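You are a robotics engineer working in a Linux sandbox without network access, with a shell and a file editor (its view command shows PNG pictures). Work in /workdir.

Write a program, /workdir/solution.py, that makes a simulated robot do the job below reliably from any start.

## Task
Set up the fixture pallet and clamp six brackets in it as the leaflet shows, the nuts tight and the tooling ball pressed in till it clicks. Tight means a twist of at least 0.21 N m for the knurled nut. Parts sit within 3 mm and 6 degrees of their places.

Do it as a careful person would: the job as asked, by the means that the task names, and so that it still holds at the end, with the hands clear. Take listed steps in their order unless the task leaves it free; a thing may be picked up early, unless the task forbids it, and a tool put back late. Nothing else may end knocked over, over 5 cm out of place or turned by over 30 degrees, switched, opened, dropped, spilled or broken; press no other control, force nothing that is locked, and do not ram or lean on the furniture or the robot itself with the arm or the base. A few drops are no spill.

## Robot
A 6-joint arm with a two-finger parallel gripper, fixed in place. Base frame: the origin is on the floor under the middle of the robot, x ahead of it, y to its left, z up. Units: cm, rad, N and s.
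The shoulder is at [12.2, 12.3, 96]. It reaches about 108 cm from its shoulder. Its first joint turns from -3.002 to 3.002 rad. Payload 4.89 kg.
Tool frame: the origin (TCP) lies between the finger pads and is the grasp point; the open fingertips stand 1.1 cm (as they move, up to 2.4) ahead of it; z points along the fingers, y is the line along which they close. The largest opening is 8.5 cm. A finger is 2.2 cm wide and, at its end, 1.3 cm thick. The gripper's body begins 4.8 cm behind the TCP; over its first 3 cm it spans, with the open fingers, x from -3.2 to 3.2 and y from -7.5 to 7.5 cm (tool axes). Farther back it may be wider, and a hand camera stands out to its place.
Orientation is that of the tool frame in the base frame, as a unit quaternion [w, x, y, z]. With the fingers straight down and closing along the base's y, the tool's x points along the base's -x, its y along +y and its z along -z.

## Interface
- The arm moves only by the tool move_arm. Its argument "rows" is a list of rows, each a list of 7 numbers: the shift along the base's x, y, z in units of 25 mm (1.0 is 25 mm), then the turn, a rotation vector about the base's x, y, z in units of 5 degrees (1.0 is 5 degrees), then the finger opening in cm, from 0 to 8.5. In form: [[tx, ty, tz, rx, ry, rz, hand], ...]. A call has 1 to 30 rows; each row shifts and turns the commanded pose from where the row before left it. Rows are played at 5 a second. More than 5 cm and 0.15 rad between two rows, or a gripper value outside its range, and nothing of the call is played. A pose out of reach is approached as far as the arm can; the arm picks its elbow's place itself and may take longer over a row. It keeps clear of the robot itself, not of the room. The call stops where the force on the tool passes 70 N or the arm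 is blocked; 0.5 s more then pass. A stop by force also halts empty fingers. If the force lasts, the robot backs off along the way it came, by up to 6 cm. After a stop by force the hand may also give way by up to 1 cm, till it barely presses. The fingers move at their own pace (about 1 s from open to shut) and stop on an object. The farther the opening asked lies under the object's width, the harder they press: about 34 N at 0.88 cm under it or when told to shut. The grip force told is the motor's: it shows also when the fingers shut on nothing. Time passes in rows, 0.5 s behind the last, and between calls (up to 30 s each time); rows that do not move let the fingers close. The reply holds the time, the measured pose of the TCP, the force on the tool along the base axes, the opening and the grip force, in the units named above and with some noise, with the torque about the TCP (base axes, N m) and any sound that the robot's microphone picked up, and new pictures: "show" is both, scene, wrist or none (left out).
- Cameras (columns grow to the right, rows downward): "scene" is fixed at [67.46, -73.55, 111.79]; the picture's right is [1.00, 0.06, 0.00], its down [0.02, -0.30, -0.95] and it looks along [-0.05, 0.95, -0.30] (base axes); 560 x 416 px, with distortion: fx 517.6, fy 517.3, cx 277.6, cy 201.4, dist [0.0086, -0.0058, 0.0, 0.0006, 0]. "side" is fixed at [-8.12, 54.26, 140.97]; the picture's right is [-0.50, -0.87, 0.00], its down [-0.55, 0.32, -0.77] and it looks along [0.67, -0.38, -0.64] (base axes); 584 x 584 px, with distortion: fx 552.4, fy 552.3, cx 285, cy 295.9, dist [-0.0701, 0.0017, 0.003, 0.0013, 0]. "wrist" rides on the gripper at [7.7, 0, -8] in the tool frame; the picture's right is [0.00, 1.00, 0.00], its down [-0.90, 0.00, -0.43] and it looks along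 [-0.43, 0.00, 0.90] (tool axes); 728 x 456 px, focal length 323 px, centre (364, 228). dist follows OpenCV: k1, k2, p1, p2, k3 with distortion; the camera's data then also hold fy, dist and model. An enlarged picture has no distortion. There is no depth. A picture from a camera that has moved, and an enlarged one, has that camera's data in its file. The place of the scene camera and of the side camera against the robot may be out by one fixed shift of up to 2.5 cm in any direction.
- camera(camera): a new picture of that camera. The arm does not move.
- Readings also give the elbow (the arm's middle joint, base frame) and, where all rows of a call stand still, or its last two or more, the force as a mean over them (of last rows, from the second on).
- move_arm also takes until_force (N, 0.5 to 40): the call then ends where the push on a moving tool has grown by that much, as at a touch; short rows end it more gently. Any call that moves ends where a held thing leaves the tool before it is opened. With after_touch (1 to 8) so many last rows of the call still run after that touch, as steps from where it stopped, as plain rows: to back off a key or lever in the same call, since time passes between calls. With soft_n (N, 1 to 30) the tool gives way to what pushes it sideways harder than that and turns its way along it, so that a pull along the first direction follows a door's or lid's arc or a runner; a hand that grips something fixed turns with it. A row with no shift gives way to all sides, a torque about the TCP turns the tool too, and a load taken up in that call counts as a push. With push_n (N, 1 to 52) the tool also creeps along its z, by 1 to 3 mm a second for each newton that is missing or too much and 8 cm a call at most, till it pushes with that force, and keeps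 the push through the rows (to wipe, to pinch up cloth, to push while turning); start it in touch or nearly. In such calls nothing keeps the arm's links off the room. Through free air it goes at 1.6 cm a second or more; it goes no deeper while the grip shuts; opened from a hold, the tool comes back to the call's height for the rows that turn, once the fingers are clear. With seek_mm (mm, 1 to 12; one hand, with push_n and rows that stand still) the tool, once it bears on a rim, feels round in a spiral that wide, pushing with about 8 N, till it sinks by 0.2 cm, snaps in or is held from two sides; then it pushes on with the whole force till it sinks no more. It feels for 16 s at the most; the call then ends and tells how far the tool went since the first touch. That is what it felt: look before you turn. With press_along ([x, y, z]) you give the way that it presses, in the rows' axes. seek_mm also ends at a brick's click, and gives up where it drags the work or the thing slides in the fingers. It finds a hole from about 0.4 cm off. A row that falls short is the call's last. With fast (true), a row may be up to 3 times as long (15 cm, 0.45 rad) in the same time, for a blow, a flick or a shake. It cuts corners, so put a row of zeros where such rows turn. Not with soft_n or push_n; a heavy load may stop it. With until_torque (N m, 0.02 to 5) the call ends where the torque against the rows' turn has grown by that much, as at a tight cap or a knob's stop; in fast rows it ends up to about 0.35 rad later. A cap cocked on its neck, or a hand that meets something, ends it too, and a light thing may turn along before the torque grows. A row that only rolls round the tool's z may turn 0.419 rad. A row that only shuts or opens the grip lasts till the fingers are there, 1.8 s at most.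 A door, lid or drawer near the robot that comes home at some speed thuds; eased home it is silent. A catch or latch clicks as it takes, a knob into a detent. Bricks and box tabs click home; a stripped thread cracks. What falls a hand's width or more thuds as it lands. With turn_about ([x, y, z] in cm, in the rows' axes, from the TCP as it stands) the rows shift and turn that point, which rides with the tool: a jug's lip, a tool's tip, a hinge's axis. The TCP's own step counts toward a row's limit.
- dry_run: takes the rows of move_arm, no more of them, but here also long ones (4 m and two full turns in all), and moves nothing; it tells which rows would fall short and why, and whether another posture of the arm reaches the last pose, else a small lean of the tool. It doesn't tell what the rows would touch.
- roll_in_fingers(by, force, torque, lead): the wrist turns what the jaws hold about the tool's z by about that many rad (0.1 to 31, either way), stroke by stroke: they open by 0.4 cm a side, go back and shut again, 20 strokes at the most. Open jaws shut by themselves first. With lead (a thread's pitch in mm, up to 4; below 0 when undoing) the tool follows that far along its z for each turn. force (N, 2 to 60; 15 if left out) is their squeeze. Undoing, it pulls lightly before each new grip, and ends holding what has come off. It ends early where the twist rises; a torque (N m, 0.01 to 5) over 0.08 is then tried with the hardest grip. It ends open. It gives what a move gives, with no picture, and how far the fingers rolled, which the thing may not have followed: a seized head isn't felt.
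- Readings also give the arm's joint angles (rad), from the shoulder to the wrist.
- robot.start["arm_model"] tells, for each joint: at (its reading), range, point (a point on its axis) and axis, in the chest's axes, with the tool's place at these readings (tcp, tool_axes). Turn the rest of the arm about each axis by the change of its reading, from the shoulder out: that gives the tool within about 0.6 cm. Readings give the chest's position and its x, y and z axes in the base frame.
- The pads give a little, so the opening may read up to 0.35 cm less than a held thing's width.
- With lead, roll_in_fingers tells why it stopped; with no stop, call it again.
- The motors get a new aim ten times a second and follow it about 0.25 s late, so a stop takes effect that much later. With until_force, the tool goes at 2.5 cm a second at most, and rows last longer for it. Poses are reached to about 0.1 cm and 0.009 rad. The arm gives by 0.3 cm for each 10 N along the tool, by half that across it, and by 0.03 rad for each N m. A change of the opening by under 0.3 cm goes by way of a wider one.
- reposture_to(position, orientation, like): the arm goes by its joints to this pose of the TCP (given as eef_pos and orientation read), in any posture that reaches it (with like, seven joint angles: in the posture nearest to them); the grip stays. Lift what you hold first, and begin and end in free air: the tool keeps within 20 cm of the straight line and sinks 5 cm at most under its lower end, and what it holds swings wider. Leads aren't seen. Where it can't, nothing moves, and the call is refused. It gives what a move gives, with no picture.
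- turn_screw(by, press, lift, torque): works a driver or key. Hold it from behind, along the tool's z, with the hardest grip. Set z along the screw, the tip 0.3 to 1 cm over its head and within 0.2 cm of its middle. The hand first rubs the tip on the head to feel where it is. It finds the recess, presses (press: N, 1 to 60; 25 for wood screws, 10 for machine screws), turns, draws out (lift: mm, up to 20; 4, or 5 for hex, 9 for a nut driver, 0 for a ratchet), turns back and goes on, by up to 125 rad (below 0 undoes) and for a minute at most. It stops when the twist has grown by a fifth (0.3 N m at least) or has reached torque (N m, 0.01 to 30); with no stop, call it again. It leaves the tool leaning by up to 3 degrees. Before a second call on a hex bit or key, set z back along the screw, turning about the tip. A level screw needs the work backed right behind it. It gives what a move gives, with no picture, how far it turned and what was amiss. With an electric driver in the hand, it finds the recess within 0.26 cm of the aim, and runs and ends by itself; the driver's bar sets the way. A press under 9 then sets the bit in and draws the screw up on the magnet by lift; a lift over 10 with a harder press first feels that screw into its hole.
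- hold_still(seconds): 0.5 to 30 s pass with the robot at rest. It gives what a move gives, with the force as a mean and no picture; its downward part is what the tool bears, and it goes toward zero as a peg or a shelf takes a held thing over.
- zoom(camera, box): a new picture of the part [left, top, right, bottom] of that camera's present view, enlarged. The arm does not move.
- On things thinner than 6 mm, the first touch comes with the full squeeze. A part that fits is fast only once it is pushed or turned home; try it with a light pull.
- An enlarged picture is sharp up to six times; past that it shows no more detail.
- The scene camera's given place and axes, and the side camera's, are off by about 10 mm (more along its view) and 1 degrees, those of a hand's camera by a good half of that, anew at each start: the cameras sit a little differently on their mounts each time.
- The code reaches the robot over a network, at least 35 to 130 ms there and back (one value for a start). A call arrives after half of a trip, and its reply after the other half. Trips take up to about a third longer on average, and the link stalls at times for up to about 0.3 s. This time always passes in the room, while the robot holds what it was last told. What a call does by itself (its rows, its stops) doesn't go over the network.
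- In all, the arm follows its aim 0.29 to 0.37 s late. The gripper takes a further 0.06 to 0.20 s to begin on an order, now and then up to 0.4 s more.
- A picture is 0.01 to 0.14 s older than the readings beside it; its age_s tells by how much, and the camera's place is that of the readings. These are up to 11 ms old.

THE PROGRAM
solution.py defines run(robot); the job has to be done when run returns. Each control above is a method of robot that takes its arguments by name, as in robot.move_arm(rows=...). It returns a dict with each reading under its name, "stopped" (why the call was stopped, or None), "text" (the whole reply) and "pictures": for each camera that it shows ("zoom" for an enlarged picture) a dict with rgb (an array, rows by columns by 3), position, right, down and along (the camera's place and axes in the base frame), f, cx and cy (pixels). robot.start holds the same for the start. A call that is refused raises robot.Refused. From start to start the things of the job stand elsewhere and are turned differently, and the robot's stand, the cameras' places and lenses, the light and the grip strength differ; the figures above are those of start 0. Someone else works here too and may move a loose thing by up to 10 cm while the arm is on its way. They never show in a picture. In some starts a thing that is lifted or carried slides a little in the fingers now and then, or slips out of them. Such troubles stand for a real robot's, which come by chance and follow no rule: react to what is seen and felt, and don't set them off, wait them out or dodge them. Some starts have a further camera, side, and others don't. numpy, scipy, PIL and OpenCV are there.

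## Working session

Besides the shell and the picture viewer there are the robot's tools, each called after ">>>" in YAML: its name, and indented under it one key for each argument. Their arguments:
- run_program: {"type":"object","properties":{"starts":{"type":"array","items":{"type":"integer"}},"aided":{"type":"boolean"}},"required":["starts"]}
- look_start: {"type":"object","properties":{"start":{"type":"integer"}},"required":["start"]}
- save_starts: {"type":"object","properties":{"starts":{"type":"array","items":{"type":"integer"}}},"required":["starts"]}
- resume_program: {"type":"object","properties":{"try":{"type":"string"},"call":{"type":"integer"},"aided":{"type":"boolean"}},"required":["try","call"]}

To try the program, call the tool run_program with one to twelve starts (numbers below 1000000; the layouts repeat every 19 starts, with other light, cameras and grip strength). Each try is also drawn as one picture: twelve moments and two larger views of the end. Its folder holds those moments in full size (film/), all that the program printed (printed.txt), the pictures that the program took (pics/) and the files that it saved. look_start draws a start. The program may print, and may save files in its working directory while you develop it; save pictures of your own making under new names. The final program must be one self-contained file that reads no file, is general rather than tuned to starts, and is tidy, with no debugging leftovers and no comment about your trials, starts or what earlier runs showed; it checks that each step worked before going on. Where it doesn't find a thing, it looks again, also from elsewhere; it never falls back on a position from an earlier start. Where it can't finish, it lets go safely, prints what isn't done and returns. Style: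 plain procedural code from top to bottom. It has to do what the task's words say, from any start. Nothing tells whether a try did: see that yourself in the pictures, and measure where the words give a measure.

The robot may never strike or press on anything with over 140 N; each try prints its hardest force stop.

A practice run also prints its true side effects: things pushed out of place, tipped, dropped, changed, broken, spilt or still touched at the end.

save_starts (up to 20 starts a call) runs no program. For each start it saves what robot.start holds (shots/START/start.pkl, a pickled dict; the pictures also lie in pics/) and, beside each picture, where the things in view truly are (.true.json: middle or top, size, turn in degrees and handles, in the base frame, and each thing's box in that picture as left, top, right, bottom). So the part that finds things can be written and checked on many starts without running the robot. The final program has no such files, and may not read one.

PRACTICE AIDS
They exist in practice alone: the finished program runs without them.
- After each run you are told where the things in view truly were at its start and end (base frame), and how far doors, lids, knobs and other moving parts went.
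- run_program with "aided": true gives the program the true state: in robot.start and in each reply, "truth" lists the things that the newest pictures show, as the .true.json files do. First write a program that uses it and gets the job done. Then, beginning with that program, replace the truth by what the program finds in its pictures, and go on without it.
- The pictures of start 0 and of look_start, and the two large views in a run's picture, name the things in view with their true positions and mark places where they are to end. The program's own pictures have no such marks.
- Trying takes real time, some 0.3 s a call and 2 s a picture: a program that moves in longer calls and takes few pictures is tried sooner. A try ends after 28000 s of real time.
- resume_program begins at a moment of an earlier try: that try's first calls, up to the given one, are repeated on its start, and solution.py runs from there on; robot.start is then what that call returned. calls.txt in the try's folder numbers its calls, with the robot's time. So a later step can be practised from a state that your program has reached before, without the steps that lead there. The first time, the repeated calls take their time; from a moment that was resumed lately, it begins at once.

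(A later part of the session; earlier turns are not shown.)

View /tmp/v30/h2.png

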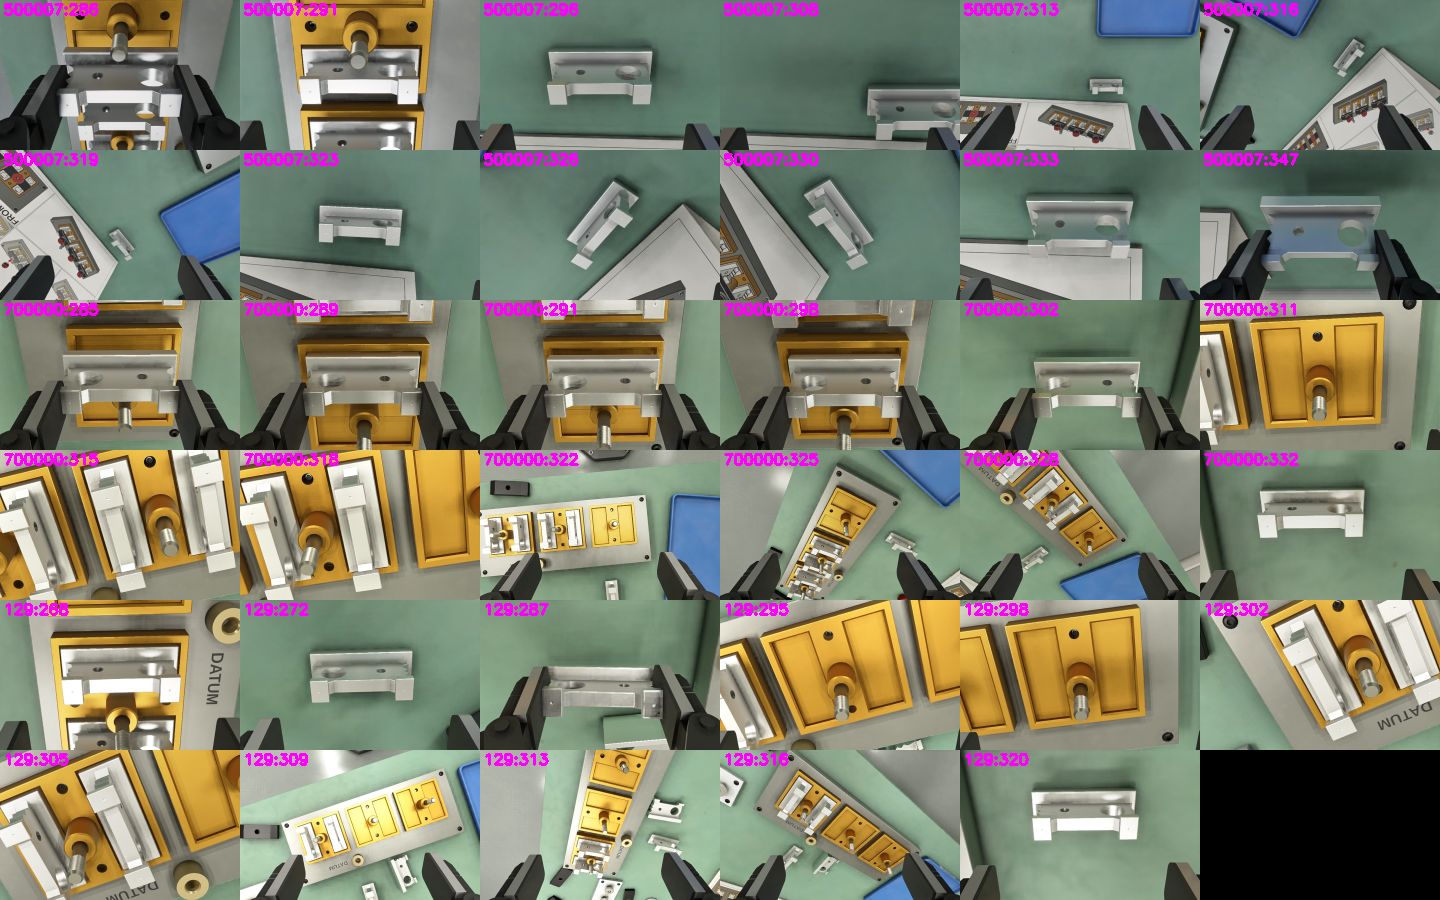

